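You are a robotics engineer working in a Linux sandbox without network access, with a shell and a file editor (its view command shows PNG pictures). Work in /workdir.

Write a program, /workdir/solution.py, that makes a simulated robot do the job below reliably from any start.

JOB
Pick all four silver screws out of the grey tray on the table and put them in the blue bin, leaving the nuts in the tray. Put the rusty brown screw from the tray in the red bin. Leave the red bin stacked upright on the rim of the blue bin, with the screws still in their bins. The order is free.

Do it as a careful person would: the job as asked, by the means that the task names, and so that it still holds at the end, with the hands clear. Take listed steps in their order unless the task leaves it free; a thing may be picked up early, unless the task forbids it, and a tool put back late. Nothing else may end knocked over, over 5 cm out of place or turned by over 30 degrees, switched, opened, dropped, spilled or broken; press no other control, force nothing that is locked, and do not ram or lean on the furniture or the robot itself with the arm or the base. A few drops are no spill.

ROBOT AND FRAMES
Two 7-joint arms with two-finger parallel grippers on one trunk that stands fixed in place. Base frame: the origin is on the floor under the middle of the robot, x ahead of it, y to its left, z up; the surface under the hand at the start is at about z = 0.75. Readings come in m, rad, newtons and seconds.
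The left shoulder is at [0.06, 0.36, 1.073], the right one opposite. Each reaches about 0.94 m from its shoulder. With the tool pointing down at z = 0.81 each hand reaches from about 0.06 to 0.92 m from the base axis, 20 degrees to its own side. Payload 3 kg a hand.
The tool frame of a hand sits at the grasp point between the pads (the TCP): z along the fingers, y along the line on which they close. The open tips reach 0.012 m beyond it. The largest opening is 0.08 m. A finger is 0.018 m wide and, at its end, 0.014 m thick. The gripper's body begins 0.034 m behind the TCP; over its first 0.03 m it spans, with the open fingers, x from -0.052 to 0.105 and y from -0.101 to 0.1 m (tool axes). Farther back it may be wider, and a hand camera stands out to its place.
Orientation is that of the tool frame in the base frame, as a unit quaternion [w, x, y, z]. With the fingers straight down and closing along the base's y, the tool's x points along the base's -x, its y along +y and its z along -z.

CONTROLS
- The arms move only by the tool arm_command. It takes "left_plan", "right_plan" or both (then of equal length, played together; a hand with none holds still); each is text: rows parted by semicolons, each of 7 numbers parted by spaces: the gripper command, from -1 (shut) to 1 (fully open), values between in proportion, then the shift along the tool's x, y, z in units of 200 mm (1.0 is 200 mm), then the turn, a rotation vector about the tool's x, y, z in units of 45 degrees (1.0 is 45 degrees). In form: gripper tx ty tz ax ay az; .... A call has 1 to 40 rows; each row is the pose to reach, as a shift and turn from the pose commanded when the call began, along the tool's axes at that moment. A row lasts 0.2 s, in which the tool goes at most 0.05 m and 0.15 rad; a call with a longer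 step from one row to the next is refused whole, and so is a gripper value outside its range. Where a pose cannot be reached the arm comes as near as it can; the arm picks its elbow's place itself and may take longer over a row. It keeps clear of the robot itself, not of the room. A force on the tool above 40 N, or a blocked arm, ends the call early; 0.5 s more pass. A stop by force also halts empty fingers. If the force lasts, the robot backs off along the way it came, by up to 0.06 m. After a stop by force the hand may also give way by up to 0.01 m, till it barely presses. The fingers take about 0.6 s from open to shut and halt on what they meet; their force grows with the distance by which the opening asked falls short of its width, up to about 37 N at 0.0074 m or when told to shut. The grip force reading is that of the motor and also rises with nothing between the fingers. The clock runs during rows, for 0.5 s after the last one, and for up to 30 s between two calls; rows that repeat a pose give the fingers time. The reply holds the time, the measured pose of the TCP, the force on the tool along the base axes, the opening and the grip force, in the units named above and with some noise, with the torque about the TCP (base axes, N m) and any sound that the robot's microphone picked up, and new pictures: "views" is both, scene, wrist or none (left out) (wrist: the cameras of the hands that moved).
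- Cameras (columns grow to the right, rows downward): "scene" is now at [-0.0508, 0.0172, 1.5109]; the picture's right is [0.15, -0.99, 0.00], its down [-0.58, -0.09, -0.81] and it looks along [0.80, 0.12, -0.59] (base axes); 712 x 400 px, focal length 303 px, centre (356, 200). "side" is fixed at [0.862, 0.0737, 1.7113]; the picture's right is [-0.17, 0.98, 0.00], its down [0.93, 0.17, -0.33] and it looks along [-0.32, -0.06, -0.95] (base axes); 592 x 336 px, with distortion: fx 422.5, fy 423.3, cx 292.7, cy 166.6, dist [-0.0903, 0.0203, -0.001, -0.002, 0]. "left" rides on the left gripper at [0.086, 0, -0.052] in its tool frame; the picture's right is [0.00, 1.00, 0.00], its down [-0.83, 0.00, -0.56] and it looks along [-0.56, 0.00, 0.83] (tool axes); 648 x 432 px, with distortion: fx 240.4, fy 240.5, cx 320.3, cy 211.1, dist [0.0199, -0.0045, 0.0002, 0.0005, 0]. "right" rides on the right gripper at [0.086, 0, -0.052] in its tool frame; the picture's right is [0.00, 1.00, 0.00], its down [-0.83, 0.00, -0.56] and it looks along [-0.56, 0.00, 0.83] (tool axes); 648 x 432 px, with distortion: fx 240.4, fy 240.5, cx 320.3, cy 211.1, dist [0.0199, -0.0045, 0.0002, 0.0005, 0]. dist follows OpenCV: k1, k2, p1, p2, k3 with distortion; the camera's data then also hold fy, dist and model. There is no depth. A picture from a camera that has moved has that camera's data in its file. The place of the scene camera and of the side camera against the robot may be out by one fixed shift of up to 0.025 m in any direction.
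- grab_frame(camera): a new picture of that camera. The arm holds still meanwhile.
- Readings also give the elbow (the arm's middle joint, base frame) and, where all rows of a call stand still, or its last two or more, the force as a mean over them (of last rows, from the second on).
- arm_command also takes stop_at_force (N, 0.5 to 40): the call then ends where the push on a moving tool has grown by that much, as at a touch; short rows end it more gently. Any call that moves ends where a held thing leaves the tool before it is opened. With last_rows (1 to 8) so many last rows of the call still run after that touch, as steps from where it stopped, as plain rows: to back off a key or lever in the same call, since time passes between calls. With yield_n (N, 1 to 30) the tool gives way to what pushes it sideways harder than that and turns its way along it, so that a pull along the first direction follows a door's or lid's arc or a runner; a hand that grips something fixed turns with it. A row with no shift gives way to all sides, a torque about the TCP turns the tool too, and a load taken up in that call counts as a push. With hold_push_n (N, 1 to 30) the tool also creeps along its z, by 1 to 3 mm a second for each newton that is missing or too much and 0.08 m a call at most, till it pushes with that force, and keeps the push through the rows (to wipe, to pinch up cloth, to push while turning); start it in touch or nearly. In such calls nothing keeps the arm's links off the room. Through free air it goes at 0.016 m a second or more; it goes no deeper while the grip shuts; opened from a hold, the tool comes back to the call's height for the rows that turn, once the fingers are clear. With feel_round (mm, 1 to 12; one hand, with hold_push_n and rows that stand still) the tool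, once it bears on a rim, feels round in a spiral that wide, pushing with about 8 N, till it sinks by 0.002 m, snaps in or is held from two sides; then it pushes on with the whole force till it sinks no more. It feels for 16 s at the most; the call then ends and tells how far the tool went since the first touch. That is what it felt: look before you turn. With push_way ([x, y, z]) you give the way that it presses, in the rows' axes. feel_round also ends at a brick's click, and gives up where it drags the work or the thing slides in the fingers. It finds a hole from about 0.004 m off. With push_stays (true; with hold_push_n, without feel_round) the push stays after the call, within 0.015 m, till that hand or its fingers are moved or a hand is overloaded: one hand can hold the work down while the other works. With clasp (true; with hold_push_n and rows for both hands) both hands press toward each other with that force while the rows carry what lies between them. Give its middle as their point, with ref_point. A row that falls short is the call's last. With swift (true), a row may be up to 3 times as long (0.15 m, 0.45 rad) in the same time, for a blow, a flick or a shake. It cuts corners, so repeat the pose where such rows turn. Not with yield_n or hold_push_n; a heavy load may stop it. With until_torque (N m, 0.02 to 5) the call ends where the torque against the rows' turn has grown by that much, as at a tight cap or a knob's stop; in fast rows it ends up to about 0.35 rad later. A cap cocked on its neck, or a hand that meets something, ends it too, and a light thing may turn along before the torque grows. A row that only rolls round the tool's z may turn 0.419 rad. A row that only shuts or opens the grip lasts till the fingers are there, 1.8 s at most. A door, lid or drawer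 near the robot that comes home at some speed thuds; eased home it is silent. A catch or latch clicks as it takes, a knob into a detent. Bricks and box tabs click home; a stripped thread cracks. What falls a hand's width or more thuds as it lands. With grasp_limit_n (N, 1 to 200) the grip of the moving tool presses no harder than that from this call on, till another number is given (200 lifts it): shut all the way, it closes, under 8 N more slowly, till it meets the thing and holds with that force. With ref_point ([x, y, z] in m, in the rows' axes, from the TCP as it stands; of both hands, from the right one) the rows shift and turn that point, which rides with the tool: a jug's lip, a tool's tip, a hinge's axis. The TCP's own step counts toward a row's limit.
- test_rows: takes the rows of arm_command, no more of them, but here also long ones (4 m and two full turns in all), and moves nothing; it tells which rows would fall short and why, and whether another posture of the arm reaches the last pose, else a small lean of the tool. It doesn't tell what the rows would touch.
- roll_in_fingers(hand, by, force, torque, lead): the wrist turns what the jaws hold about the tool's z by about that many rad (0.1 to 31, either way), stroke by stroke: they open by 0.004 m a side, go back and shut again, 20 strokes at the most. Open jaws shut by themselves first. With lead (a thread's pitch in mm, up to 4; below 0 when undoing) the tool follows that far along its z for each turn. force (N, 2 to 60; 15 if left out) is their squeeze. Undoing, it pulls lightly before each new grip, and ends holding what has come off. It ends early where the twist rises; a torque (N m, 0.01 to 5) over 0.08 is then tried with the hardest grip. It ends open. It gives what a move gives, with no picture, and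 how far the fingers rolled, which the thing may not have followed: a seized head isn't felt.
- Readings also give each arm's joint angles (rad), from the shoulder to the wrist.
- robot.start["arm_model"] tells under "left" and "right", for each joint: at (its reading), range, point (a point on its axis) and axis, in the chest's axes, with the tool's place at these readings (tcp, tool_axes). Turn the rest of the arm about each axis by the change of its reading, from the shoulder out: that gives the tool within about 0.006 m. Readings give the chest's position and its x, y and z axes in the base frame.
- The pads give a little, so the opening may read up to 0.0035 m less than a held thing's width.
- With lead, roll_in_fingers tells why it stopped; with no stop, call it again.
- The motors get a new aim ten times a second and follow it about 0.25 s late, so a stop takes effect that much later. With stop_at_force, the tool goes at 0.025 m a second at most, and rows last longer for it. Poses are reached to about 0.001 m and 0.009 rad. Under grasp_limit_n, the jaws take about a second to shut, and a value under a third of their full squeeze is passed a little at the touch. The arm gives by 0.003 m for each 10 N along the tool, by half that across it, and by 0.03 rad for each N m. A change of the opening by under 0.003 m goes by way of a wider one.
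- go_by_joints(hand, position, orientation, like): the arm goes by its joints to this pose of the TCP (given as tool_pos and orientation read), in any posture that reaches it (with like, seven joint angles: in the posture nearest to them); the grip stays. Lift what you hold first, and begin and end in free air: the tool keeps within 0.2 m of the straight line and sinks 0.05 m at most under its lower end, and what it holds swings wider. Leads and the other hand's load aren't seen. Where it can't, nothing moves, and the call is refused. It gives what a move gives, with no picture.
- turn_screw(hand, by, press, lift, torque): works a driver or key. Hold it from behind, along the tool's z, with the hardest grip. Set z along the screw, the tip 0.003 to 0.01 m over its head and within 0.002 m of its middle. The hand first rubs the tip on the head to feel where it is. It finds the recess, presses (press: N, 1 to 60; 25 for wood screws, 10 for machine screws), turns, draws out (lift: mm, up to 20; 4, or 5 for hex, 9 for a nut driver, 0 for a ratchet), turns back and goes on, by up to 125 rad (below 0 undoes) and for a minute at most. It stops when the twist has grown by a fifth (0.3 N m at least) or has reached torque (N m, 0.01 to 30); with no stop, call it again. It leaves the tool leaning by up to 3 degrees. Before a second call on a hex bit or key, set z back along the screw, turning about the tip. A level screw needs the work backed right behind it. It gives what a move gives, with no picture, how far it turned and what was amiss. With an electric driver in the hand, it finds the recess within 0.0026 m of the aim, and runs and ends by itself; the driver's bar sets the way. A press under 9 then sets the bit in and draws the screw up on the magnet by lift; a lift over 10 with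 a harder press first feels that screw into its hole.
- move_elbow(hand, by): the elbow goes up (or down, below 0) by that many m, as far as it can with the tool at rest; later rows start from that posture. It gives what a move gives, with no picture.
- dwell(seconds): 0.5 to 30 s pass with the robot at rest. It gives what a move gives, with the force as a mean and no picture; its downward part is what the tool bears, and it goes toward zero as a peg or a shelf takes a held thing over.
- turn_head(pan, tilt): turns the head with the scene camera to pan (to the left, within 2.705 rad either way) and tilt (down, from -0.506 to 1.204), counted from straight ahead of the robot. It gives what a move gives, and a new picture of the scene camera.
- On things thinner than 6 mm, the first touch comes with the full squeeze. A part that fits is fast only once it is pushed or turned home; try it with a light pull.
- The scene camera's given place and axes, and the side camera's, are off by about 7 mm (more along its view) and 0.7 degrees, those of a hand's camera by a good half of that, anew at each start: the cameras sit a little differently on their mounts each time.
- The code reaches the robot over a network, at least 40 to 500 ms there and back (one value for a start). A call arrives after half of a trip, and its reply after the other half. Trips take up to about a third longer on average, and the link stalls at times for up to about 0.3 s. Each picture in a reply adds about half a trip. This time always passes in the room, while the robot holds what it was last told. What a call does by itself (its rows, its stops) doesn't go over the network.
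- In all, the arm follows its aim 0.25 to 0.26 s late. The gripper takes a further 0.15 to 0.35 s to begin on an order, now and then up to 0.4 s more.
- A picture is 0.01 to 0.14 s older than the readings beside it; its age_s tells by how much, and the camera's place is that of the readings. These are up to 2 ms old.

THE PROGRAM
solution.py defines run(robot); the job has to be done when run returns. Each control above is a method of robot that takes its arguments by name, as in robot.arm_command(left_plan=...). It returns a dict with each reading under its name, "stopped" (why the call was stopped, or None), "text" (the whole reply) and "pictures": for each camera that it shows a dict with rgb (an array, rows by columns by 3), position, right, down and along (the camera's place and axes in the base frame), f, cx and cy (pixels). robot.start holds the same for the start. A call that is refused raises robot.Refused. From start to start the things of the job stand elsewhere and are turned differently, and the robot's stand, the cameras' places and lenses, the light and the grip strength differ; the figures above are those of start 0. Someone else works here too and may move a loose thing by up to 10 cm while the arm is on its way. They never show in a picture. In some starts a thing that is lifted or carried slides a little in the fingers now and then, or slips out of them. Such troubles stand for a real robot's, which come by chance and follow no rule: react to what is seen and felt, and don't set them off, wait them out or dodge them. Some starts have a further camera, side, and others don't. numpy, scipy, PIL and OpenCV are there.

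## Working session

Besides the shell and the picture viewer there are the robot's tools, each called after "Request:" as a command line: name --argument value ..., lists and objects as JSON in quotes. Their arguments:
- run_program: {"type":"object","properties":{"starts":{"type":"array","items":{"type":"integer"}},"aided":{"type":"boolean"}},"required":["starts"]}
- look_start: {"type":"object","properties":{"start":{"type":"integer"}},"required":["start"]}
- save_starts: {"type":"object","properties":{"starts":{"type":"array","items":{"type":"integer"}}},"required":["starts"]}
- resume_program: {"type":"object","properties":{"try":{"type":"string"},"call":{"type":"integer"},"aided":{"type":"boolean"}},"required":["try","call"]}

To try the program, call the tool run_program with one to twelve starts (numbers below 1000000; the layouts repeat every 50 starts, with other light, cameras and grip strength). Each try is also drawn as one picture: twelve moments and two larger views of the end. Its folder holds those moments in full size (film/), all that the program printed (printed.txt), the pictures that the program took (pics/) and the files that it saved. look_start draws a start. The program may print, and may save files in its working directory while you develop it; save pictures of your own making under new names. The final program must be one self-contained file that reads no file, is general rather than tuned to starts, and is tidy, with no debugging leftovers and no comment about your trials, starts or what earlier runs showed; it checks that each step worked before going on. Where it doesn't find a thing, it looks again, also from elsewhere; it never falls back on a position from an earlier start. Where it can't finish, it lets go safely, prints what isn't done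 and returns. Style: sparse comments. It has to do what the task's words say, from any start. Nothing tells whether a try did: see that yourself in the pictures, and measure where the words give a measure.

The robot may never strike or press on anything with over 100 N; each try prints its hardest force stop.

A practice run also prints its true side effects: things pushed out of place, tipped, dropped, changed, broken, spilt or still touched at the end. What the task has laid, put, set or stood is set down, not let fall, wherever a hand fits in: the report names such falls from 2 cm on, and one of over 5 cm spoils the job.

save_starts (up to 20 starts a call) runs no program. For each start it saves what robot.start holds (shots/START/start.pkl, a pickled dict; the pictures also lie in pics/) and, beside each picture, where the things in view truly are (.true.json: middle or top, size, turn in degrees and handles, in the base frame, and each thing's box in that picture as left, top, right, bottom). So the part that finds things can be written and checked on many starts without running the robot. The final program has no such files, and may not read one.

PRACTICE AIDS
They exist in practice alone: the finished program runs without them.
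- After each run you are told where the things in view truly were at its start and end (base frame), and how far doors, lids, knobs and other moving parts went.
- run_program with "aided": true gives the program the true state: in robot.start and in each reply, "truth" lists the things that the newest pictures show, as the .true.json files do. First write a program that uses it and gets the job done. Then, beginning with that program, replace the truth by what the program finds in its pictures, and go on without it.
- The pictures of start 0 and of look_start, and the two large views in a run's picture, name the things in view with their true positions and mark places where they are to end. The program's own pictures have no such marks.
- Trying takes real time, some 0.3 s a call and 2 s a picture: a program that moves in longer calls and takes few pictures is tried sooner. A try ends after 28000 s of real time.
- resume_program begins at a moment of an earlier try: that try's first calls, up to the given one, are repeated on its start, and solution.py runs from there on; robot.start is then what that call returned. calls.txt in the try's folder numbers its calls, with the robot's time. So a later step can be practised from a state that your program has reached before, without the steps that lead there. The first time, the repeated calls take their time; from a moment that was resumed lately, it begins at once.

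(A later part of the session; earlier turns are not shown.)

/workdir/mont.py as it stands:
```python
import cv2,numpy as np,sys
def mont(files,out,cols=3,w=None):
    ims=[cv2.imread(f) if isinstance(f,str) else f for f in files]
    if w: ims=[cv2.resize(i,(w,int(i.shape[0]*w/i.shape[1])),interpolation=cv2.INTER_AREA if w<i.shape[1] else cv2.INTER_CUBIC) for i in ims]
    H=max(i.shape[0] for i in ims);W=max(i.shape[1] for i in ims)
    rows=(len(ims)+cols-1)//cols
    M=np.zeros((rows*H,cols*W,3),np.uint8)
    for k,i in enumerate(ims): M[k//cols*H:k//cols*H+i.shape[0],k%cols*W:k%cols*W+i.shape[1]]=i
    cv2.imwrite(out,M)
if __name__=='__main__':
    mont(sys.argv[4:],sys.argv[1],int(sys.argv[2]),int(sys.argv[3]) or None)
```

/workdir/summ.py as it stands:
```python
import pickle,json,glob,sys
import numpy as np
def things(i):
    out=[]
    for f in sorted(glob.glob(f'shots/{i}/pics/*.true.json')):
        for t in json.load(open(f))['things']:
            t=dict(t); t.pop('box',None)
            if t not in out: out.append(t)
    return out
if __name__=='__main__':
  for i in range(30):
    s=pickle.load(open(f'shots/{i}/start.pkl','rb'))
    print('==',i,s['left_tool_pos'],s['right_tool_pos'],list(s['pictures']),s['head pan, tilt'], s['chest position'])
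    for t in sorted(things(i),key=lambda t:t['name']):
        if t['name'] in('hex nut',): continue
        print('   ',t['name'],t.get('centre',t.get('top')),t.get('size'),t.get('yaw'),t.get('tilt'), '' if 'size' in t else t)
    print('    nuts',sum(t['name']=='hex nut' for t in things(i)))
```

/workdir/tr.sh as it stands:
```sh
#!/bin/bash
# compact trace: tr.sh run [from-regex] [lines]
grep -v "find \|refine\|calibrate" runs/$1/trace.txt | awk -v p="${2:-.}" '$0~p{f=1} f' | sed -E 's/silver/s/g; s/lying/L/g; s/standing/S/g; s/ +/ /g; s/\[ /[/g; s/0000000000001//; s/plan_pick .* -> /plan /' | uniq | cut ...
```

```bash
cd /workdir; cat src/e_*.py
```

```text
# ---------------------------------------------------------------- choosing poses

SLANT = 24 * DEG
HIGHEST_FALL = 0.047
# The cost of passing a screw to the other arm by way of the table.
RELAY = 4
# Stacked, the red bin has more play toward the blue one's open front than toward its back wall.
FORWARD = 2.5 * MM


def leaning(R):
    return np.arccos(np.clip(-R[..., 2, 2], -1, 1))


def vantages(arm, target, distance, unlike, slant):
    """Poses from which the hand's camera sees the target, past its load and from another side than `unlike` did."""
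    yaw, pitch, angle, far = grid(YAWS, np.arange(-30, 16, 15) * DEG, np.array([12, 22, 32]) * DEG,
                                  distance * np.array([1, 1.2, 1.45, 1.75, 2.1])).T
    R = attitudes(yaw, pitch)
    aside = np.clip(12 * arm.load[:, 1].mean(), -0.55, 0.55) if len(arm.load) else 0.0
    ray = (R @ about(Y, -angle) @ about(X, aside))[..., 2]
    poses = Pose(target - ray * far[:, None] - R @ CAMERA, R)
    cost = 5 * np.log(far / distance) + ((angle - pitch - slant) / (15 * DEG)) ** 2
    cost += np.abs(pitch) * (1.5 + 10 * abs(aside))
    for view in unlike:
        earlier = (target - view.pose.p) / norm(target - view.pose.p)
        cost += 5 * np.maximum(1 - norm(ray - earlier) / 0.7, 0)
    cost[arm.ground.clearance(poses, arm.cloud(), wide=True) < 0.015] = np.inf
    return poses, cost + arm.effort(poses)


class Hold:
    """A way to take a screw: the jaws' turns against it, their opening, the place along it, the widest it can be."""

    def __init__(self, turns, opening, along, widest, cost):
        self.turns, self.cost = np.array(turns) * DEG, cost
        self.opening, self.along, self.widest = opening * MM, along * MM, widest * MM

    def poses(self, arm, screw):
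        pitches = np.array([0, 6, 12, 17, 22, 28, -6, -12, -17, -22, -28]) * DEG
        R = attitudes(*grid(screw.yaw + self.turns, pitches, span(15 * DEG, 1.5 * DEG)).T)
        spot = screw.pose.apply(X * self.along)
        low_side = np.clip(-R[:, 2, 0] * 25, -6, 6) * MM
        poses = Pose(spot - R[..., 2] * TIP - R[..., 0] * low_side[:, None], R)
        tips = np.vstack(fingers(self.opening))
        air = 9 * MM if screw.form == "standing" else 0
        poses.p[:, 2] += screw.spot[2] + air - poses.apply(tips)[..., 2].min(axis=1)
        bite = TIP - ((spot - poses.p) * R[..., 2]).sum(axis=1)
        cost = self.cost + 4 * np.exp(-bite / (1.5 * MM)) + (leaning(R) / (20 * DEG)) ** 2 + arm.effort(poses)
        cost[bite < -0.5 * MM] = np.inf
        able = np.isfinite(cost)
        swept = np.vstack([tips] + fingers(max(self.opening - 0.016, 0)) + [HAND + UP * 1.5 * MM])
        cost[able] += np.where(arm.ground.clearance(poses[able], swept) > -0.3 * MM, 0, np.inf)
        return poses, cost


HOLDS = {"standing": [Hold(range(0, 360, 15), 22, -8, 8, 0)],
         "lying": [Hold([0, 180], 16, -4, 7.5, 0), Hold([0, 180], 19, 9, 13, 1), Hold([0, 180], 13, -8, 7.5, 2),
                   Hold([20, -20, 160, 200], 22, 0, 13, 2), Hold([90, 270], 35, 0, 27, 3)]}


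def fall(poses, load, bin):
    """How far a screw would fall to the bin's floor."""
    return poses.apply(load)[..., 2].mean(axis=-1) - bin.pose.p[2] - BIN_FLOOR - Part.REST["lying"][1]


def releases(arm, bin, load, opening):
    """Poses that bring the load as near the bin's floor as the hand can go."""
    R = bin.pose.R @ attitudes(*grid(YAWS, span(30 * DEG, 10 * DEG), span(24 * DEG, 8 * DEG)).T)
    spots = bin.pose.apply(grid([-30, -5, 20, 28, 36], [-8, 0, 8], [0]) * MM + UP * 0.03)
    R, spots = np.repeat(R, len(spots), axis=0), np.tile(spots, (len(R), 1))
    poses = Pose(spots - R[..., 2] * TIP, R)
    poses = poses[np.isfinite(arm.strain(poses))]
    poses.p[:, 2] -= arm.ground.clearance(poses, np.vstack([HAND, load] + fingers(opening))) - 2.5 * MM
    height = fall(poses, load, bin)
    cost = np.maximum(height - 0.011, 0) / 0.003 + (leaning(poses.R) / (20 * DEG)) ** 2 + arm.effort(poses)
    return poses, np.where(height < HIGHEST_FALL - 2 * MM, cost, np.inf)


def bin_grips():
    """Tool poses, in a bin's frame, that pinch a side wall at its middle rib."""
    side, yaw, pitch = grid([1, -1], [0, np.pi], span(28 * DEG, 4 * DEG)).T
    return Pose(np.column_stack([side * 0 - 12, side * 43.2, 51 + 8 * np.abs(pitch)]) * MM, attitudes(yaw, pitch))


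def seat(blue, side, outward=0.0, height=BIN_LEDGE, roll=0.0):
    """The red bin over the blue one, rolled about its feet on the gripped side."""
    feet = np.multiply.outer(side, Y * BIN_FOOT)
    R = about(X, -side * roll)
    shift = np.multiply.outer(side, Y * outward) + [FORWARD, 0, height]
    return blue.pose @ Pose(feet - (R @ feet[..., None])[..., 0] + shift, R)


# ---------------------------------------------------------------- the job

class Job:
    def __init__(self, robot):
        self.robot, self.ground = robot, Ground()
        self.arms = [Arm(robot, side, self.ground) for side in ("left", "right")]
        self.tray, self.red, self.blue = Tray(), Bin("red"), Bin("blue")
        self.bins = {"silver": self.blue, "rusty": self.red}
        self.missing = {"silver": 4, "rusty": 1}
        self.stacked, self.turns, self.carried = False, 0, None
        self.last_view, self.fruitless, self.searches, self.looks_left = None, [], 0, 0
        self.parts, self.strays, self.misses = [], [], []

    # ------------------------------------------------------------ looking

    def boxes(self):
        return [box for box in (self.tray, self.red, self.blue) if box.pose]

    def update(self, without=None):
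        self.ground.build(self.boxes(), [part for part in self.parts if part is not without])

    def nearest_arm(self, point):
        return min(self.arms, key=lambda arm: norm(point - arm.shoulder))

    def other(self, arm):
        return self.arms[arm is self.arms[0]]

    def look(self, arm, target, distance, unlike=(), slant=SLANT):
        self.looks_left -= 1
        self.other(arm).park()
        arm.hover(*vantages(arm, target, distance, [*unlike, *self.fruitless], slant))
        self.last_view = arm.view()
        self.ground.carve(self.last_view, self.boxes())
        self.update()
        return self.last_view

    def look_twice(self, arm, target, distance, slant=SLANT):
        first = self.look(arm, target, distance, (), slant)
        return [first, self.look(arm, target, distance, [first], slant)]

    def hints(self, box):
        """Where the box may be: where it was, where the head sees it, where a hand sees it."""
        if box.pose:
            yield box.pose
            self.ground.lose(box)
            self.update()
        for arm in self.arms:
            arm.park()
        for pan in (0.15, 0.7, -0.5):
            yield from box.guesses(View(self.robot.turn_head(pan=pan, tilt=0.85)["pictures"]["scene"]))[:1]
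        for spot in grid([0.4, 0.7], [0.4, 0.1, -0.3], [TABLE]):
            yield from box.guesses(self.look(self.nearest_arm(spot), spot, 0.38))[:2]

    def measure(self, box, pose, arm, looks, slant):
        """Fit the box to one view after another, till there are enough or it does not fit."""
        views = []
        for _ in range(looks):
            views.append(self.look(arm, pose.apply(UP * box.patch_level), box.distance, views, slant))
            fit = box.find(views, pose)
            pose = fit.pose
            if fit.share < 0.6:
                break
        return fit, views

    def locate(self, box, arm=None, looks=2, slant=SLANT):
        """Measure the box's pose with a hand's camera; returns the views."""
        for pose in self.hints(box):
            for _ in range(2):
                looker = arm or self.nearest_arm(pose.p)
                fit, views = self.measure(box, pose, looker, looks, slant)
                if fit.share >= 0.6:
                    if looks > 1:
                        looker.learn_tilt(fit.tilt)
                    box.pose = fit.pose
                    self.update()
                    return [view.tilted(fit.tilt) for view in views]
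                pose, share, _ = box.find(views[-1:], fit.pose)
                if share < 0.4:
                    break
        raise Trouble(f"the {box.name} was not found")

    def confirm(self, arm, bin, goal):
        """A last look from just above a bin; returns the goal, moved along with the bin."""
        fit = bin.refine([arm.view()], bin.pose, bin.FLAT, (5, 3))
        if fit.share < 0.4 or norm(fit.pose.p - bin.pose.p) > 6 * MM:
            raise Trouble(f"the {bin.name} has moved")
        return fit.pose @ bin.pose.inverse() @ goal

    def scan(self, views, middle, radius, forms=FORMS):
        if on_foam(middle):
            masks = [self.tray.shape(view, self.tray.pose, 3 * MM) for view in views]
        else:
            boxes = [piece for box in self.boxes() for piece in box.placed()]
            masks = [morph(view.wood, cv2.MORPH_CLOSE, 12) & ~morph(view.draw(boxes), cv2.MORPH_DILATE, 3)
                     for view in views]
        return find_parts(views, [mask & ~view.covered for mask, view in zip(masks, views)], middle, radius, forms)

    def survey(self, colour):
        """Find the parts in the tray and round the spots where a screw was lost, farther out each time in vain."""
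        views = self.locate(self.tray, looks=3)
        self.parts = self.scan(views, np.append(self.tray.pose.p[:2], TABLE + FOAM), 0.22)
        aside = about(UP, 2.4 * self.searches) @ X * 0.1 * np.sqrt(self.searches)
        for spot in filter(on_bench, [stray + aside for stray in self.strays]):
            found = self.scan(self.look_twice(self.nearest_arm(spot), spot, 0.2), spot, 0.15)
            self.parts = distinct(self.parts + found, 5 * MM)
        self.update()
        self.searches = 0 if self.screws(colour) else self.searches + 1
        if self.searches:
            raise Trouble(f"no {colour} screw is in sight")

    def missed(self, screw):
        """The holds that have failed at this screw's place."""
        return [hold for spot, hold in self.misses if norm(spot - screw.spot) < 8 * MM]

    def screws(self, colour):
        screws = [part for part in self.parts if part.form != "nut" and part.colour == colour]
        screws.sort(key=lambda screw: 0.06 * len(self.missed(screw)) - screw.score)
        return screws

    # ------------------------------------------------------------ screws

    def onward(self, bin):
        """For each arm, the cost of setting a screw down in the bin."""
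        return {arm: releases(arm, bin, UP[None] * 8 * MM, SCREW_OPENING)[1].min(initial=99) for arm in self.arms}

    def plan_pick(self, screw):
        """The arm and hold for a screw; an arm that also reaches well into the bin is preferred."""
        self.update(without=screw)
        options, onward = [], self.onward(self.bins[screw.colour])
        for arm in self.arms:
            cost, hold = min(((hold.poses(arm, screw)[1].min() + 1.5 * self.missed(screw).count(hold), hold)
                              for hold in HOLDS[screw.form]), key=lambda option: option[0])
            if np.isfinite(cost):
                options.append((cost + min(onward[arm], onward[self.other(arm)] + 2 * RELAY), arm, hold))
        self.update()
        if not options:
            self.give_up(screw, "no hand can take hold of the screw")
        return min(options, key=lambda option: option[0])[1:]

    def give_up(self, screw, reason):
        self.parts = []
        self.misses.append((screw.spot, None))
        raise Trouble(reason)

    def examine(self, screw):
        """The screw as two close views show it."""
        arm = self.plan_pick(screw)[0]
        seen = self.scan(self.look_twice(arm, screw.spot, 0.15), screw.spot, 0.06)
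        self.parts = [part for part in self.parts if norm(part.spot - screw.spot) > 0.045]
        self.parts = distinct(self.parts + [part for part in seen if norm(part.spot - screw.spot) < 0.05], 5 * MM)
        for part in self.screws(screw.colour):
            if norm(part.spot - screw.spot) < 0.03 and part.score > SURE:
                return part
        self.give_up(screw, "no screw lies where one was seen")

    def pick(self, screw):
        screw = self.examine(screw)
        arm, hold = self.plan_pick(screw)
        self.misses.append((screw.spot, hold))
        self.other(arm).park()
        self.update(without=screw)
        poses, cost = hold.poses(arm, screw)
        self.update()
        arm.grip = hold.opening
        goal = poses[arm.hover(poses, cost, 0.06)]
        close = self.scan([arm.view()], screw.spot, 0.03, [(screw.form, screw.yaw)])
        shift = min((part.spot - screw.spot for part in close), key=norm, default=X)
        if norm(shift) > 6 * MM:
            self.give_up(screw, "the screw has moved")
        # A single view is sure only across the jaws.
        across = goal.R[:, 1] * [1, 1, 0]
        shift = across * (shift @ across)
        goal = goal.shifted(shift)
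        arm.follow(line(arm.aim, goal.shifted(UP * 0.03)))
        touched = arm.feel(goal if screw.form == "standing" else goal.shifted(-UP * 3 * MM))
        if not touched or arm.tool.p[2] < goal.p[2] + 3 * MM:
            if touched and not on_foam(screw.spot):
                arm.rise(0.7 * MM)
            arm.shut()
        if arm.grip or not EMPTY < arm.opening < hold.widest:
            arm.release(hold.opening, 0.04)
            raise Trouble("the fingers did not close on a screw")
        self.parts.remove(screw)
        self.update()
        if not on_foam(screw.spot):
            self.strays = sorted(self.strays, key=lambda spot: norm(spot - screw.spot))[1:]
        arm.load = (arm.tool.inverse() @ screw.pose.shifted(shift)).apply(np.vstack(Part.SCREW)[::2])
        arm.rest, self.carried = arm.tool.shifted(-screw.spot - shift), screw
        arm.rise(0.03)
        return arm

    def lower_into(self, arm, bin):
        poses, cost = releases(arm, bin, arm.load, arm.freeing())
        goal = self.confirm(arm, bin, poses[arm.hover(poses, cost, 0.085)])
        arm.follow(line(arm.aim, goal.shifted(UP * 0.06)))
        arm.feel(goal, 3)
        if fall(arm.tool, arm.load, bin) > HIGHEST_FALL:
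            arm.blocked.append(goal)
            raise Trouble(f"the hand met something over the {bin.name}")
        arm.release(arm.freeing(), 0.07)

    def deposit(self, arm, bin):
        """Put the screw in the bin, and see from above that it has arrived."""
        before, = self.locate(bin, arm, looks=1, slant=5 * DEG)
        vantage = arm.aim
        self.attempt(self.lower_into, arm, bin)
        if not arm.holds():
            spot = arm.tool.p
            arm.unload()
            self.attempt(arm.hover, vantage[None], [0])
            if bin.change(before, arm.view()) < 25 * MM ** 2:
                self.lose_screw(spot)
                raise Trouble(f"the screw has not arrived in the {bin.name}")
            self.missing[self.carried.colour] -= 1

    def lose_screw(self, point):
        self.strays.append(np.append(point[:2], TABLE))
        self.parts = []

    def set_down(self, arm):
        """Put the load on the bare table where both arms reach it; the red bin turned like the blue one."""
        bulky = self.carried is self.red
        middle = np.array([0.42, 0.15 * arm.sign * bulky, TABLE])
        self.look(arm, middle, 0.3)
        room = cv2.distanceTransform((self.ground.tight < TABLE + MM).astype(np.uint8), cv2.DIST_L2, 3) * Ground.CELL
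        x, y, yaw = grid(np.arange(0.28, 0.7, 0.03), span(0.48, 0.03), YAWS).T
        places = Pose(np.column_stack([x, y, np.full(len(x), TABLE)]), about(UP, yaw))
        poses = places @ arm.rest
        free = sample(room, ((places.p[:, :2] - Ground.CORNER) / Ground.CELL)[:, ::-1])
        free = np.min([free] + [norm(places.p - spot) for spot in self.strays], axis=0)
        cost = arm.effort(poses) + 40 * np.maximum(0.14 - free, 0) + 8 * norm(places.p - middle)
        if bulky and self.blue.pose:
            cost += norm(places.R[..., 0] - self.blue.pose.R[:, 0])
        able = np.isfinite(cost) & (free > 0.04)
        able[able] = self.ground.clearance(poses[able], arm.cloud(BIN_OPENING), wide=True) > -3 * MM
        best = arm.hover(poses, np.where(able, cost, np.inf), 0.04)
        if not arm.feel(poses[best].shifted(-UP * (0.008 if bulky else 0.012))) \
                or arm.tool.p[2] > poses.p[best, 2] + 0.025:
            arm.blocked.append(poses[best])
            raise Trouble("the table was not felt under the load")
        if bulky:
            self.red.pose = places[best]
        else:
            self.strays.append(places.p[best])
            self.parts.append(Part(self.carried.form, self.carried.yaw + yaw[best], places.p[best], 1.0,
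                                   self.carried.colour))
        self.update()
        arm.release(BIN_OPENING if bulky else arm.freeing(), 0.06)

    def bring(self, colour):
        bin = self.bins[colour]
        if not bin.pose:
            self.locate(bin)
        if not self.screws(colour):
            self.survey(colour)
        # Lying screws go first: a screw left standing in the bin is in the way of the next.
        arm = self.pick(min(self.screws(colour)[:self.missing[colour]],
                            key=lambda screw: (on_foam(screw.spot), len(self.missed(screw)), screw.form != "lying")))
        onward = self.onward(bin)
        if onward[arm] < onward[self.other(arm)] + RELAY or not on_foam(self.carried.spot):
            for _ in range(3):
                if arm.holds():
                    self.attempt(self.deposit, arm, bin)

    # ------------------------------------------------------------ stacking

    def plan_grip(self):
        """An arm, the costs of its grips and the poses that follow them; none follow if the bin must first be turned."""
        grips, options = bin_grips(), []
        sides = np.sign(grips.p[:, 1])
        cloud = np.vstack([HAND] + fingers(BIN_OPENING))
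        stages = [self.red.pose @ grips, seat(self.blue, sides, -3 * MM, BIN_LEDGE, 5 * DEG) @ grips,
                  seat(self.blue, sides, 5 * MM) @ grips]
        barred = [np.where(self.ground.clearance(poses, cloud) < MM, np.inf, 0) for poses in stages]
        for arm in self.arms:
            take, tilted, level = (arm.strain(poses) + bar for poses, bar in zip(stages, barred))
            take += (leaning(grips.R) / (12 * DEG)) ** 2
            options += [(arm, take + tilted + level, [(stages[1], 0.03), (stages[2], 0.01)]),
                        (arm, take + 14 + 20 * self.turns, [])]
        return min(options, key=lambda option: option[1].min())

    def take_red(self, arm, cost, later):
        self.other(arm).park()
        arm.grip = BIN_OPENING
        grip = bin_grips()[arm.hover(self.red.pose @ bin_grips(), cost, 0.075, later)]
        goal = self.confirm(arm, self.red, self.red.pose @ grip)
        arm.follow(line(arm.aim, goal.shifted(UP * 0.045)))
        if not arm.feel(goal, 3):
            arm.shut()
        if not 4 * MM < arm.opening < 14 * MM:
            arm.blocked.append(goal)
            arm.release(BIN_OPENING, 0.05)
            raise Trouble("the fingers did not close on the red bin's wall")
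        arm.rest, self.carried = grip, self.red
        arm.load = grip.local(self.red.cloud())
        self.red.pose = None
        self.update()
        arm.rise(0.03)

    def place_red(self, arm):
        """Stand the near feet on the blue bin's ledge, hold them against its wall and lower the far ones."""
        self.locate(self.blue, arm, looks=1)
        grip = arm.rest
        side = np.sign(grip.p[1])

        def tool(*args):
            return seat(self.blue, side, *args) @ grip

        def feet():
            return arm.tool.apply(grip.local(Y * side * BIN_FOOT))[2] - TABLE

        arm.hover(tool(-3 * MM, BIN_LEDGE, 5 * DEG)[None], [0], 0.025)
        touched, ledge = arm.feel(tool(-3 * MM, BIN_LEDGE - 5 * MM, 5 * DEG), 2), feet()
        if touched and abs(ledge - BIN_LEDGE) < 3 * MM:
            arm.follow([tool(-3 * MM, ledge + 2 * MM, 5 * DEG)])
            arm.feel(tool(2.5 * MM, ledge + 2 * MM, 5 * DEG), 6)
            arm.feel(tool(4 * MM, ledge + 2 * MM, 0), 4)
            if arm.feel(tool(4.5 * MM, ledge - 3 * MM, 0), 2) and feet() < ledge + 1.8 * MM:
                self.blue.pose = self.blue.pose.nudged([0, side * 3 * MM, 0, 0, 0, 0])
                self.red.pose = seat(self.blue, side)
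                self.update()
                arm.release(BIN_OPENING, 0.06)
                return
        arm.rise(0.025)
        raise Trouble("the red bin's feet did not sink into the blue bin's rim")

    def check_stack(self):
        middle = self.red.pose.apply(UP * 0.02)
        views = self.look_twice(self.nearest_arm(middle), middle, 0.22, 48 * DEG)
        pose, share, _ = self.red.refine(views, self.red.pose, Bin.FREE, (16, 10, 5, 3, 3))
        if share < 0.4:
            self.ground.lose(self.red)
            raise Trouble("the red bin is not on the blue one")
        for view in views:
            view.covered |= morph(view.draw(self.red.placed(pose)), cv2.MORPH_DILATE, 4)
        self.red.pose = pose
        self.blue.pose, share, _ = self.blue.refine(views, self.blue.pose, Bin.FLAT)
        self.update()
        error = np.abs(seat(self.blue, 1).step_to(pose))
        if share < 0.5 or (error > [5 * MM, 4 * MM, 3 * MM, 1.8 * DEG, 1.7 * DEG, 2.5 * DEG]).any():
            raise Trouble("the red bin sits askew on the blue one")
        self.stacked = True

    def stack(self):
        if not self.red.pose or self.red.pose.p[2] < TABLE + 0.02:
            self.locate(self.blue)
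            self.locate(self.red)
        arm, cost, later = self.plan_grip()
        self.take_red(arm, cost, later)
        if not later:
            self.turns += 1
        elif any(arm.holds() and self.attempt(self.place_red, arm) for _ in range(2)):
            self.check_stack()

    # ------------------------------------------------------------ all of it

    def attempt(self, step, *args):
        try:
            step(*args)
            return True
        except (Trouble, self.robot.Refused) as trouble:
            print(trouble)
            return False

    def empty_hands(self):
        for arm in self.arms:
            if arm.holds():
                self.set_down(arm)
            elif arm.rest:
                arm.unload()
                if self.carried is not self.red:
                    self.lose_screw(arm.tool.p)

    def persist(self, step, done, tries):
        """Repeat the step till done; after a failure, look from other sides."""
        self.fruitless, self.searches, self.looks_left = [], 0, 7 * tries
        for _ in range(tries):
            if self.attempt(self.empty_hands) and not done() and self.looks_left > 0:
                worked = self.attempt(step)
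                self.fruitless = [] if worked or not self.last_view else self.fruitless[-1:] + [self.last_view]

    def do(self):
        for arm in self.arms:
            self.attempt(arm.calibrate)
        for bin in self.bins.values():
            self.attempt(self.locate, bin)
        for colour, tries in (("silver", 16), ("rusty", 8)):
            self.persist(lambda: self.bring(colour), lambda: not self.missing[colour], tries)
        self.persist(self.stack, lambda: self.stacked, 8)
        self.attempt(self.empty_hands)
        for arm in self.arms:
            self.attempt(arm.park)
        for colour, count in self.missing.items():
            if count:
                print(f"Not done: {count} {colour} screw(s) not put in the {self.bins[colour].name}.")
        if not self.stacked:
            print("Not done: the red bin is not stacked on the blue bin.")


def run(robot):
    Job(robot).do()
```

```bash
cd /workdir; cat dev/wrap.py; cat dev/x4.py; cat dev/t33.py; cat dev/t34.py; ./tr.sh 029_start166 "MOVED red" 40
```

```text
# ======== practice wrapper (not part of the final program)
import pickle, time, traceback
np.set_printoptions(suppress=True, linewidth=170, precision=4)
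LOG, TRUTH, CLOCK = [], {"now": [], "last": {}}, [0.0]


def _pack(v):
    return dict(png=cv2.imencode(".png", v.rgb.astype(np.uint8))[1], p=v.pose.p, R=v.pose.R, focal=v.focal, centre=v.centre,
                dist=v.dist, covered=np.packbits(v.covered), truth=v.truth)


class Spy:
    def __init__(self, robot):
        self.robot, self.start, self.Refused, self.n = robot, robot.start, robot.Refused, 0

    def __getattr__(self, name):
        def call(**kw):
            self.n += 1
            if self.n > 750:
                raise RuntimeError("practice cap on calls")
            r = getattr(self.robot, name)(**kw)
            if name == "arm_command":
                side = "left" if "left_plan" in kw else "right"
                LOG.append(("move", self.n, side, r[side + "_tool_pos"], r[side + "_orientation"], r[side + "_joint angles"], r[side + "_elbow"], r[side + "_opening"], r[side + "_wrist_force"], r["text"][:r["text"].find("time_s")], kw[side + "_plan"].split(";")[-1], r["stopped"]))
            CLOCK[0] = r.get("time_s", CLOCK[0])
            if r.get("stopped") and "as much as was asked" not in r["stopped"]:
                print(f"      #{self.n} STOP {r['stopped'][:150]}")
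            for line in r["text"].split("\n"):
                if "sound" in line.lower():
                    print(f"      #{self.n} {line[:150]}")
            if name == "test_rows" and "fall short" in r["text"]:
                print(f"      #{self.n} test_rows {r['text'][:200]}")
            if r.get("pictures") and "truth" in r:
                TRUTH["now"] = r["truth"]
                for t in r["truth"]:
                    if t["name"] in ("red parts bin", "blue parts bin", "grey tray", "rusty screw"):
                        old = TRUTH["last"].get(t["name"])
                        if old and (norm(np.subtract(old["centre"], t["centre"])) > 0.0025 or abs(old["yaw"] - t["yaw"]) > 2) and t["name"] != "rusty screw":
                            print(f"      #{self.n} TRUTH {t['name']} {old['centre']} {old['yaw']} -> {t['centre']} {t['yaw']} tilt {t['tilt']}")
                        TRUTH["last"][t["name"]] = t
            return r
        return call


_view_init = View.__init__
def _init(self, *a, **k):
    _view_init(self, *a, **k)
    self.truth = TRUTH["now"]
    self.index = len(VIEWS)
    VIEWS.append(_pack(self))
VIEWS = []
View.__init__ = _init


def _show(x):
    if isinstance(x, Part):
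        return f"{x.form}/{x.colour}/{round(x.yaw / DEG)}@{x.spot[:2].round(3)}:{x.score:.2f}"
    if isinstance(x, Arm):
        return x.side
    if isinstance(x, Box):
        return x.name
    if isinstance(x, Pose) and x.p.ndim > 1:
        return "poses"
    if isinstance(x, Pose):
        return f"{x.p.round(4)} yaw {np.degrees(np.arctan2(x.R[1, 0], x.R[0, 0])):.1f} p/r {np.degrees(np.arcsin(-x.R[2, 0])):.1f}/{np.degrees(np.arcsin(x.R[2, 1])):.1f}"
    if isinstance(x, Hold):
        return f"hold(open {x.opening}, along {x.along})"
    if isinstance(x, (tuple, list)):
        return "(" + ", ".join(_show(y) for y in x[:8]) + ")"
    if isinstance(x, View):
        return f"v{x.index}"
    if isinstance(x, np.ndarray):
        return str(x.round(4)) if x.size < 7 else "..."
    return f"{x:.4f}" if isinstance(x, float) else str(x)[:30]


def _trace(cls, name, result=True, after=None):
    if not hasattr(cls, name):
        return
    f = getattr(cls, name)
    def g(self, *a, **k):
        if not result and name != "locate":
            print(f"[{CLOCK[0]:.0f}s] {name} {_show(a)}")
        r = f(self, *a, **k)
        if result:
            print(f"    {name} {_show(self) if cls is not Job else ''} {_show(a)} -> {_show(r) if not after else after(self, a, r)}")
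        return r
    setattr(cls, name, g)


for _n in ("survey", "pick", "deposit", "set_down", "take_red", "place_red", "stack", "locate", "rake", "check_stack", "reposition_red"):
    _trace(Job, _n, False)
_trace(Job, "plan_pick")
_trace(Box, "find")
_change = Bin.change
def _logged_change(self, *views):
    r = _change(self, *views)
    LOG.append(("change", self.name, [v.index for v in views], (self.pose.p, self.pose.R)))
    print(f"    change {_show(views)} {r / MM ** 2:.0f}")
    return r
Bin.change = _logged_change
_trace(Arm, "feel", after=lambda s, a, r: f"{r} at {_show(s.tool)} F {[e for e in LOG if e[0] == 'move'][-1][8]}")
_trace(Arm, "set_grip", after=lambda s, a, r: f"{s.opening}")
_trace(Arm, "calibrate", after=lambda s, a, r: f"{SAME.step_to(s.mount) * 1000}")
_trace(Arm, "learn_tilt", after=lambda s, a, r: f"{rotation_vector(s.mount.R) * 1000}")

_follow = Arm.follow
def _logged_follow(self, poses, **k):
    try:
        return _follow(self, poses, **k)
    except Trouble:
        print(f"      SHORT {_show(poses[-1])} err {poses[-1].step_to(self.tool) * 1000} {LOG[-1][5:7] + LOG[-1][9:10]}")
        raise
    finally:
        LOG.append(("goal", self.side, poses[-1].p, poses[-1].R))
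        if len(self.load) > 200 and "stop_at_force" in k:
            for t in self.robot.grab_frame(camera="scene").get("truth", []):
                if t["name"].endswith("parts bin"):
                    print("        ", t["name"][:4], t["centre"], t["yaw"], t["tilt"], end="")
            print()
Arm.follow = _logged_follow

_refine = Shape.refine
def _logged_refine(self, views, start, slack, *a, **k):
    r = _refine(self, views, start, slack, *a, **k)
    if isinstance(self, Box):
        LOG.append(("refine", self.name, [v.index for v in views], (start.p, start.R), (r[0].p, r[0].R), r[1]))
        import sys
        if sys._getframe(1).f_code.co_name != "fit":
            print(f"    refine {self.name} {_show(views)} step {start.step_to(r[0]) * 1000} share {r[1]:.2f}")
    return r
Shape.refine = _logged_refine

_check = Job.check_stack
def _logged_check(self):
    try:
        _check(self)
    finally:
        if self.red.pose:
            print("check", (seat(self.blue, 1).step_to(self.red.pose) / np.repeat([MM, DEG], 3)).round(1), TRUTH["last"].get("red parts bin", {}).get("tilt"))
Job.check_stack = _logged_check

_scan = Job.scan
def _logged_scan(self, views, middle, radius, *a):
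    parts = _scan(self, views, middle, radius, *a)
    LOG.append(("scan", [v.index for v in views], middle, radius, a, [(b.pose.p, b.pose.R) if b.pose else None for b in (self.tray, self.red, self.blue)]))
    true = [t for v in views for t in v.truth if "screw" in t["name"]]
    out = []
    for p in parts:
        if p.form != "nut":
            d = min([norm(np.subtract(t["centre"], p.pose.p)) for t in true], default=9)
            out.append(_show(p) + (f" err {d * 1000:.1f}" if d < 0.007 else " FALSE" if true or views[-1].truth else ""))
    print(f"    scan {_show(views)} nuts {sum(p.form == 'nut' for p in parts)} | " + " | ".join(out))
    return parts
Job.scan = _logged_scan

_run = run
def run(robot):
    import contextlib
    t = time.process_time()
    with open("trace.txt", "w") as f, contextlib.redirect_stdout(f):
        try:
            _run(Spy(robot))
        except Exception:
            print(traceback.format_exc())
    print("|".join(l.strip()[:40] for l in open("trace.txt") if l[0] not in " [")[-700:])
    print("cpu", round(time.process_time() - t), "views", len(VIEWS))
    pickle.dump((VIEWS, LOG), open("log.pkl", "wb"))


N = collections.Counter()
RNG = np.random.default_rng(int(time.time()))


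def _off(r):
    return about(UP, RNG.uniform(0, 7)) @ X * r


def _drop(arm):
    grip, arm.grip = arm.grip, 0.04
    arm.robot.arm_command(**arm.plan([arm.aim] * 4))
    arm.grip = grip
    arm.read(arm.robot.arm_command(**arm.plan([arm.aim] * 4)))
    print("DROP", arm.aim.p.round(2))
    raise Trouble("staged slip")


_deposit, _pick, _take, _place = Job.deposit, Job.pick, Job.take_red, Job.place_red
def deposit(self, arm, bin):
    N["d"] += 1
    if N["d"] == 1:
        arm.rise(0.04)
        way = arm.route(arm.aim, Pose(bin.pose.p + UP * 0.16, arm.aim.R))
        over = [i for i, p in enumerate(way) if not self.tray.covers(p.p, 0.02) and not bin.covers(p.p, 0.01)]
        arm.follow(way[:(over[0] if over and RNG.random() < 0.7 else len(way) // 3) + 1])
        _drop(arm)
    if N["d"] == 4:
        bin.pose = bin.pose.shifted(_off(0.09)); self.update(); print("MOVED blue")
    return _deposit(self, arm, bin)
def pick(self, screw):
    N["p"] += 1
    if N["p"] == 4:
        self.parts.remove(screw)
        d = self.tray.pose.p - screw.spot; d[2] = 0
        screw = Part(screw.form, screw.yaw, screw.spot + _off(0.04) + d * 0.3, screw.score, screw.colour)
        self.parts.append(screw); print("MOVED screw")
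    return _pick(self, screw)
_plan_grip = Job.plan_grip
def plan_grip(self):
    N["g"] += 1
    if N["g"] == 1:
        self.red.pose = self.red.pose.shifted(_off(0.06)); self.update(); print("MOVED red")
    return _plan_grip(self)
def place(self, arm):
    N["s"] += 1
    if N["s"] == 1:
        arm.rise(0.01)
        _drop(arm)
    if N["s"] == 2:
        self.blue.pose = self.blue.pose.shifted(_off(0.07)); self.update(); print("MOVED blue")
    return _place(self, arm)
Job.deposit, Job.pick, Job.plan_grip, Job.place_red = deposit, pick, plan_grip, place
__name__='x'
exec(open('dev/t29.py').read().replace('def fall','def fall_'))
V,L=load(sys.argv[1]); J=world(int(sys.argv[2])); J.ground=G=Ground()
for a in J.arms: a.ground=G
for d in V:
    if d['p'][2]<1.4 and d['covered'].any():
        v=unpack(d); G.carve(v,J.boxes()); G.build(J.boxes(),[]) if not hasattr(G,'b') else None; G.b=1
J.update()
arm,cost,later=J.plan_grip(); print(arm.side,cost.min(),len(later))
g=bin_grips(); cl=G.clearance(J.red.pose@g,np.vstack([HAND]+fingers(BIN_OPENING))); print((cl*1e3).round().reshape(4,-1)); print([np.isfinite(a.strain(J.red.pose@g)).reshape(4,-1).sum(1) for a in J.arms])
im=cv2.applyColorMap(np.uint8((G.tight-TABLE)/.27*255),cv2.COLORMAP_TURBO)[::-1,::-1][40:560,150:750]
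v=unpack(V[-1]); w=v.rgb[...,::-1].astype(np.uint8).copy(); w[morph(v.wood,cv2.MORPH_GRADIENT,1)]=(0,255,0)
cv2.imwrite('v/a.png',np.hstack([im,np.pad(w,((0,88),(0,0),(0,0)))]))
__name__='x'
exec(open('dev/t29.py').read().replace('def fall','def fall_'))
V,L=load(sys.argv[1]); J=world(int(sys.argv[2])); J.ground=G=Ground()
for a in J.arms: a.ground=G
true={b:b.pose for b in J.boxes()}
first={n:min(e[2][-1] for e in L if e[0]=='refine' and e[1]==n and len(e[2])>1) for n in NAMES}
g=bin_grips()
for i,d in enumerate(V):
    if d['p'][2]<1.4 and d['covered'].any():
        v=unpack(d); G.carve(v,[b for b in true if i>first[b.name]])
        if i in (8,12,30,55,60,64):
            J.update(); print(i,(G.clearance(J.red.pose@g,np.vstack([HAND]+fingers(BIN_OPENING)))*1e3).round().reshape(4,-1)[3])
print(J.red.pose.p, yaw(J.red.pose))
for dx in (-.001,-.002,-.003): print(dx,(G.clearance(J.red.pose.shifted(X*dx)@g,np.vstack([HAND]+fingers(BIN_OPENING)))*1e3).round().reshape(4,-1)[3])
MOVED red
[990s] take_red (left, ..., ((poses, 0.0300), (poses, 0.0100)))
the red bin has moved
[1012s] stack ()
 learn_tilt left ([-0.0004 0.0003 0.0004]) -> [-8.646 2.5815 -7.5364]
 learn_tilt right ([0.0006 -0.0033 0.0004]) -> [-7.6117 -2.164 -2.0123]
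[1049s] take_red (left, ..., ((poses, 0.0300), (poses, 0.0100)))
the left arm cannot get there
[1060s] stack ()
 learn_tilt left ([0.0003 -0.0027 -0.0006]) -> [-8.5859 1.8963 -7.6715]
 learn_tilt right ([0.0002 0.0044 -0.0004]) -> [-7.6017 -1.92 -2.0368]
[1100s] take_red (left, ..., ((poses, 0.0300), (poses, 0.0100)))
the left arm cannot get there
[1109s] stack ()
 learn_tilt left ([-0.0006 -0.0014 -0.0009]) -> [-8.7024 1.6074 -7.8549]
 learn_tilt right ([0.0022 0.0012 0.0003]) -> [-7.486 -1.8554 -2.0191]
[1150s] take_red (left, ..., ((poses, 0.0300), (poses, 0.0100)))
the left arm cannot get there
[1160s] stack ()
 learn_tilt left ([0.001 0.0018 0.0014]) -> [-8.5379 1.9098 -7.6299]
 learn_tilt right ([0.0018 0.0015 0.0006]) -> [-7.3962 -1.7823 -1.9916]
[1200s] take_red (left, ..., ((poses, 0.0300), (poses, 0.0100)))
the left arm cannot get there
[1211s] stack ()
 learn_tilt left ([-0.0008 -0.0003 -0.0005]) -> [-8.6551 1.8726 -7.6991]
 learn_tilt right ([0.0043 0.0023 0.0036]) -> [-7.19 -1.6737 -1.8181]
[1250s] take_red (left, ..., ((poses, 0.0300), (poses, 0.0100)))
the left arm cannot get there
[1260s] stack ()
 learn_tilt left ([-0.0013 -0.0028 -0.001 ]) -> [-8.8141 1.5218 -7.8226]
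 learn_tilt right ([0.0018 0.002 0.001 ]) -> [-7.1087 -1.5808 -1.7718]
[1303s] take_red (left, ..., ((poses, 0.0300), (poses, 0.0100)))
the left arm cannot get there
[1313s] stack ()
 learn_tilt left ([-0.0004 0.0011 0.0007]) -> [-8.8531 1.6484 -7.7498]
 learn_tilt right ([0.002 0.0005 0.0001]) -> [-7.0211 -1.5587 -1.7662]
[1350s] take_red (left, ..., ((poses, 0.0300), (poses, 0.0100)))
the left arm cannot get there
Not done: 1 s screw(s) not put in the blue bin.
Not done: the red bin is not stacked on the blue bin.
```

```bash
cd /workdir; ls shots | tr '\n' ' '; cat dev/t29.py | head -40; cat dev/dv.py | head -50; grep -n "find" runs/029_start166/trace.txt | tail -12 | cut -c1-260
```

```text
0 1 10 103 11 12 13 14 15 150 151 152 153 154 155 156 157 158 159 16 160 161 162 163 164 165 166 167 168 169 17 170 171 172 173 174 175 176 177 178 179 18 19 2 20 21 22 220 221 222 223 224 225 226 227 228 229 23 24 25 26 27 28 29 3 4 5 6 7 8 9 exec(open('dev/dv.py').read())
class Rob:
    def __init__(s,st): s.start=st
def world(i):
    s=start(i); J=Job(Rob(s)); T={}
    for f in glob.glob(f'shots/{i}/pics/*.true.json'):
        d=json.load(open(f)); d=d if isinstance(d,list) else d.get('things',d.get('truth'))
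        for t in d: T[t['name']]=t
    for b in (J.tray,J.red,J.blue):
        t=T[NAMES[b.name]]; b.pose=Pose([*t['centre'][:2],TABLE],about(UP,(t['yaw']-90)*DEG*(b is not J.tray)))
    J.ground.unknown[:]=TABLE; J.update(); return J
LOAD=np.vstack(Part.SCREW)[::2]+[4*MM,0,8*MM]
def fall(poses,bin): return poses.apply(LOAD)[...,2].mean(axis=1)-TABLE-BIN_FLOOR-4.5*MM
if __name__=='__main__':
  rng=np.random.default_rng(0)
  for i in range(30):
    J=world(i); arm=J.arms[0]; bin=J.blue; t=time.time()
    poses,cost=releases(arm,bin,LOAD,SCREW_OPENING); k=cost.argmin(); f0=fall(poses,bin)[k]; t=time.time()-t
    if f0<.019: print(i,round(f0*1e3),end=' | '); continue
    n=150000; R=bin.pose.R@attitudes(rng.integers(0,72,n)*5*DEG,rng.uniform(-.7,.7,n),rng.uniform(-.6,.6,n))
    spots=bin.pose.apply(np.column_stack([rng.uniform(-40,50,n),rng.uniform(-20,20,n),np.zeros(n)])*MM+UP*.03)
    P=Pose(spots-R[...,2]*TIP,R); P=P[np.isfinite(arm.strain(P))]
    P.p[:,2]-=arm.ground.clearance(P,np.vstack([HAND,LOAD]+fingers(SCREW_OPENING)))-2.5*MM
    f=fall(P,bin); c=np.maximum(f-.01,0)/.003+(leaning(P.R)/(20*DEG))**2+arm.effort(P); j=c.argmin()
    def d(p): q=bin.pose.inverse()@p; return f"{(q.p*1e3).round()} {Rotation.from_matrix(q.R@DOWN).as_euler('ZYX',degrees=True).round()}"
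    print(f"\n{i} x{bin.pose.p[0]} now {f0*1e3:.0f} c{cost[k]:.1f} {d(poses[k])} t{t:.2f} best {f[j]*1e3:.0f} c{c[j]:.1f} {d(P[j])} lowest {f[np.isfinite(c)].min()*1e3:.0f}")
import sys,pickle,time,glob,json; sys.path[:0]=['.','dev']
exec(''.join(open(f).read() for f in sorted(glob.glob('src/[a-e]_*.py'))))
from xlib import quat2R
from mont import mont
from summ import things
np.set_printoptions(suppress=True,linewidth=170,precision=4)
def start(i): return pickle.load(open(f'shots/{i}/start.pkl','rb'))
def _mount_of(s,h): return Pads().mount(s['pictures'][h],Pose(s[h+'_tool_pos'],quat2R(s[h+'_orientation'])),s[h+'_opening'])[0]
def yaw(p): return round(float(np.degrees(np.arctan2(p.R[1,0],p.R[0,0]))),2)
def overlay(v,b,pose,s=1,pad=None):
    pts,n,seen=b.edges(v,pose,3); px=v.project(pose.apply(pts))
    x0,y0,x1,y1=0,0,9999,9999
    if pad and len(px): x0,y0=np.maximum(px.min(0)-pad,0).astype(int); x1,y1=(px.max(0)+pad).astype(int)
    im=cv2.resize(v.rgb[y0:y1,x0:x1,::-1].astype(np.uint8),None,fx=s,fy=s,interpolation=cv2.INTER_CUBIC)
    gap=((seen-px)*n).sum(1); f=lambda q:tuple(np.round((q-[x0,y0]+.5)*s-.5).astype(int))
    for q,nn,g in zip(px,n,gap):
        cv2.circle(im,f(q),1,(0,255,0) if abs(g)<1.5 else (255,0,255),-1)
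        if np.isfinite(g): cv2.line(im,f(q),f(q+nn*g*5),(0,0,0),1)
    return im
def unpack(d):
    v=View.__new__(View); v.rgb=cv2.imdecode(d['png'],1).astype(np.float32); v.light=255*(v.rgb/255)**1.6
    v.pose=Pose(d['p'],d['R']); v.focal,v.centre,v.dist=d['focal'],d['centre'],d['dist']
    v.covered=np.unpackbits(d['covered'])[:v.rgb.shape[0]*v.rgb.shape[1]].reshape(v.rgb.shape[:2])>0; v.truth=d['truth']; return v
def load(run):
    V,L=pickle.load(open(glob.glob(f'runs/{run}*/log.pkl')[0],'rb')); return V,L
NAMES={'tray':'grey tray','red bin':'red parts bin','blue bin':'blue parts bin'}
def truepose(v,name):
    for t in v.truth:
        if t['name']==NAMES[name]: return Pose([*t['centre'][:2],TABLE],about(UP,(t['yaw']-90)*DEG))
def box_of(name): return Tray() if name=='tray' else Bin(name.split()[0])
def sides(run,V):
    P=[(f.split('_')[-1][:-5],json.load(open(f))) for f in sorted(glob.glob(glob.glob(f'runs/{run}*/pics')[0]+'/*.json'))]
    P=[(s,np.array(j['position'])) for s,j in P if s in('left','right')]
    return [min(P,key=lambda q:norm(q[1]-d['p']))[0] if d['p'][2]<1.4 else 'scene' for d in V]
240:    find blue bin ((v127), [0.6687 0.1606 0.75  ] yaw 126.0 p/r -0.0/0.0) -> ([0.6686 0.1605 0.75  ] yaw 126.1 p/r -0.0/0.0, 0.8519, [0. 0. 0.])
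241:    find blue bin ((v127, v128), [0.6686 0.1605 0.75  ] yaw 126.1 p/r -0.0/0.0) -> ([0.6685 0.1605 0.75  ] yaw 126.1 p/r -0.0/0.0, 0.9198, [-0.0008 -0.0003 -0.0005])
243:    find red bin ((v129), [ 0.3332 -0.164   0.75  ] yaw 23.2 p/r -0.0/0.0) -> ([ 0.3334 -0.1645  0.75  ] yaw 23.2 p/r -0.0/0.0, 0.8133, [0. 0. 0.])
244:    find red bin ((v129, v130), [ 0.3334 -0.1645  0.75  ] yaw 23.2 p/r -0.0/0.0) -> ([ 0.333 -0.164  0.75 ] yaw 23.1 p/r -0.0/0.0, 0.9036, [0.0043 0.0023 0.0036])
249:    find blue bin ((v131), [0.6685 0.1605 0.75  ] yaw 126.1 p/r -0.0/0.0) -> ([0.6679 0.1612 0.75  ] yaw 126.0 p/r -0.0/0.0, 1.0000, [0. 0. 0.])
250:    find blue bin ((v131, v132), [0.6679 0.1612 0.75  ] yaw 126.0 p/r -0.0/0.0) -> ([0.6681 0.1607 0.75  ] yaw 126.0 p/r -0.0/0.0, 0.9706, [-0.0013 -0.0028 -0.001 ])
252:    find red bin ((v133), [ 0.333 -0.164  0.75 ] yaw 23.1 p/r -0.0/0.0) -> ([ 0.3332 -0.1642  0.75  ] yaw 23.3 p/r -0.0/0.0, 0.8824, [0. 0. 0.])
253:    find red bin ((v133, v134), [ 0.3332 -0.1642  0.75  ] yaw 23.3 p/r -0.0/0.0) -> ([ 0.3331 -0.164   0.75  ] yaw 23.3 p/r -0.0/0.0, 0.9225, [0.0018 0.002  0.001 ])
258:    find blue bin ((v135), [0.6681 0.1607 0.75  ] yaw 126.0 p/r -0.0/0.0) -> ([0.6683 0.1611 0.75  ] yaw 126.2 p/r -0.0/0.0, 0.9963, [0. 0. 0.])
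259:    find blue bin ((v135, v136), [0.6683 0.1611 0.75  ] yaw 126.2 p/r -0.0/0.0) -> ([0.6685 0.1609 0.75  ] yaw 126.0 p/r -0.0/0.0, 0.9979, [-0.0004  0.0011  0.0007])
261:    find red bin ((v137), [ 0.3331 -0.164   0.75  ] yaw 23.3 p/r -0.0/0.0) -> ([ 0.3332 -0.164   0.75  ] yaw 23.3 p/r -0.0/0.0, 0.8941, [0. 0. 0.])
262:    find red bin ((v137, v138), [ 0.3332 -0.164   0.75  ] yaw 23.3 p/r -0.0/0.0) -> ([ 0.333  -0.1639  0.75  ] yaw 23.2 p/r -0.0/0.0, 0.9273, [0.002  0.0005 0.0001])
```

```bash
cd /workdir; python3 dev/t33.py 029_start166 166
```

```text
Traceback (most recent call last):
  File "/workdir/dev/t33.py", line 3, in <module>
    V,L=load(sys.argv[1]); J=world(int(sys.argv[2])); J.ground=G=Ground()
                             ~~~~~^^^^^^^^^^^^^^^^^^
  File "<string>", line 10, in world
KeyError: 'grey tray'
```

View /workdir/v/a.png

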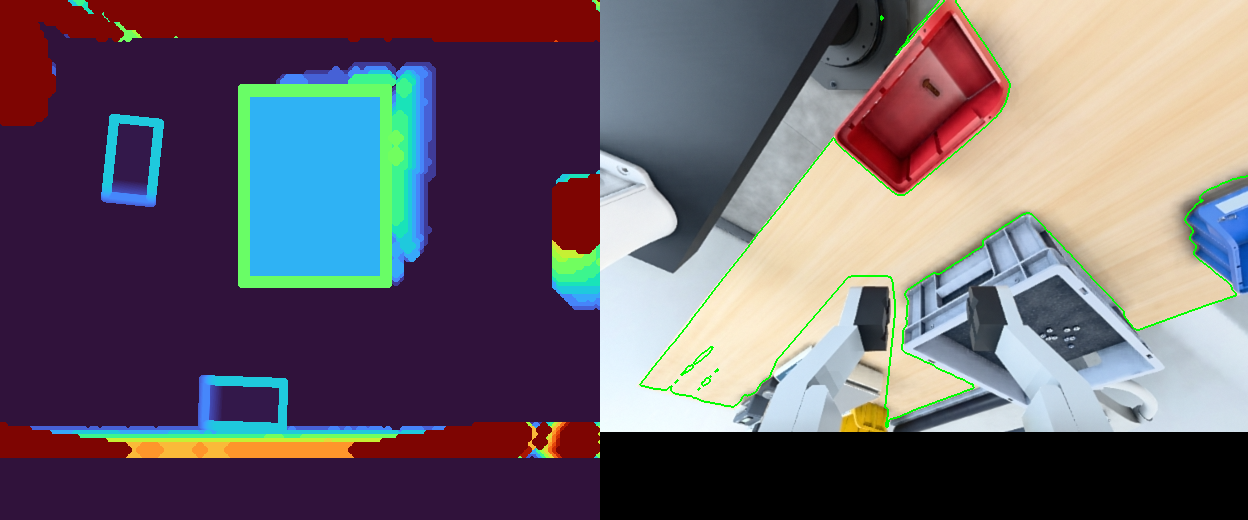

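```bash
cd /workdir; ls shots/166 shots/166/pics shots/16/pics; python3 dev/t33.py 029_start166 16
```

```text
shots/16/pics:
000_left.json
000_left.png
000_left.true.json
000_right.json
000_right.png
000_right.true.json
000_scene.json
000_scene.png
000_scene.true.json
000_side.json
000_side.png
000_side.true.json

shots/166:
pics
start.pkl

shots/166/pics:
000_left.json
000_left.png
000_left.true.json
000_right.json
000_right.png
000_right.true.json
000_scene.json
000_scene.png
000_scene.true.json
000_side.json
000_side.png
000_side.true.json
left 0.006865837483846221 2
[[-20. -20. -21. -21. -21. -20. -21. -21. -21. -21. -21. -21. -21. -20. -20.]
 [-20. -20. -21. -21. -21. -21. -21. -21. -21. -20. -21. -21. -21. -20. -20.]
 [  2.   3.   5.   6.   7.   8.   9.  10.   9.   8.   7.   6.   3.  -1.  -4.]
 [  2.   3.   5.   6.   7.   8.   9.  10.   9.   8.   7.   6.   3.  -1.  -5.]]
[array([15, 15, 15, 15]), array([15, 15, 15, 15])]
```

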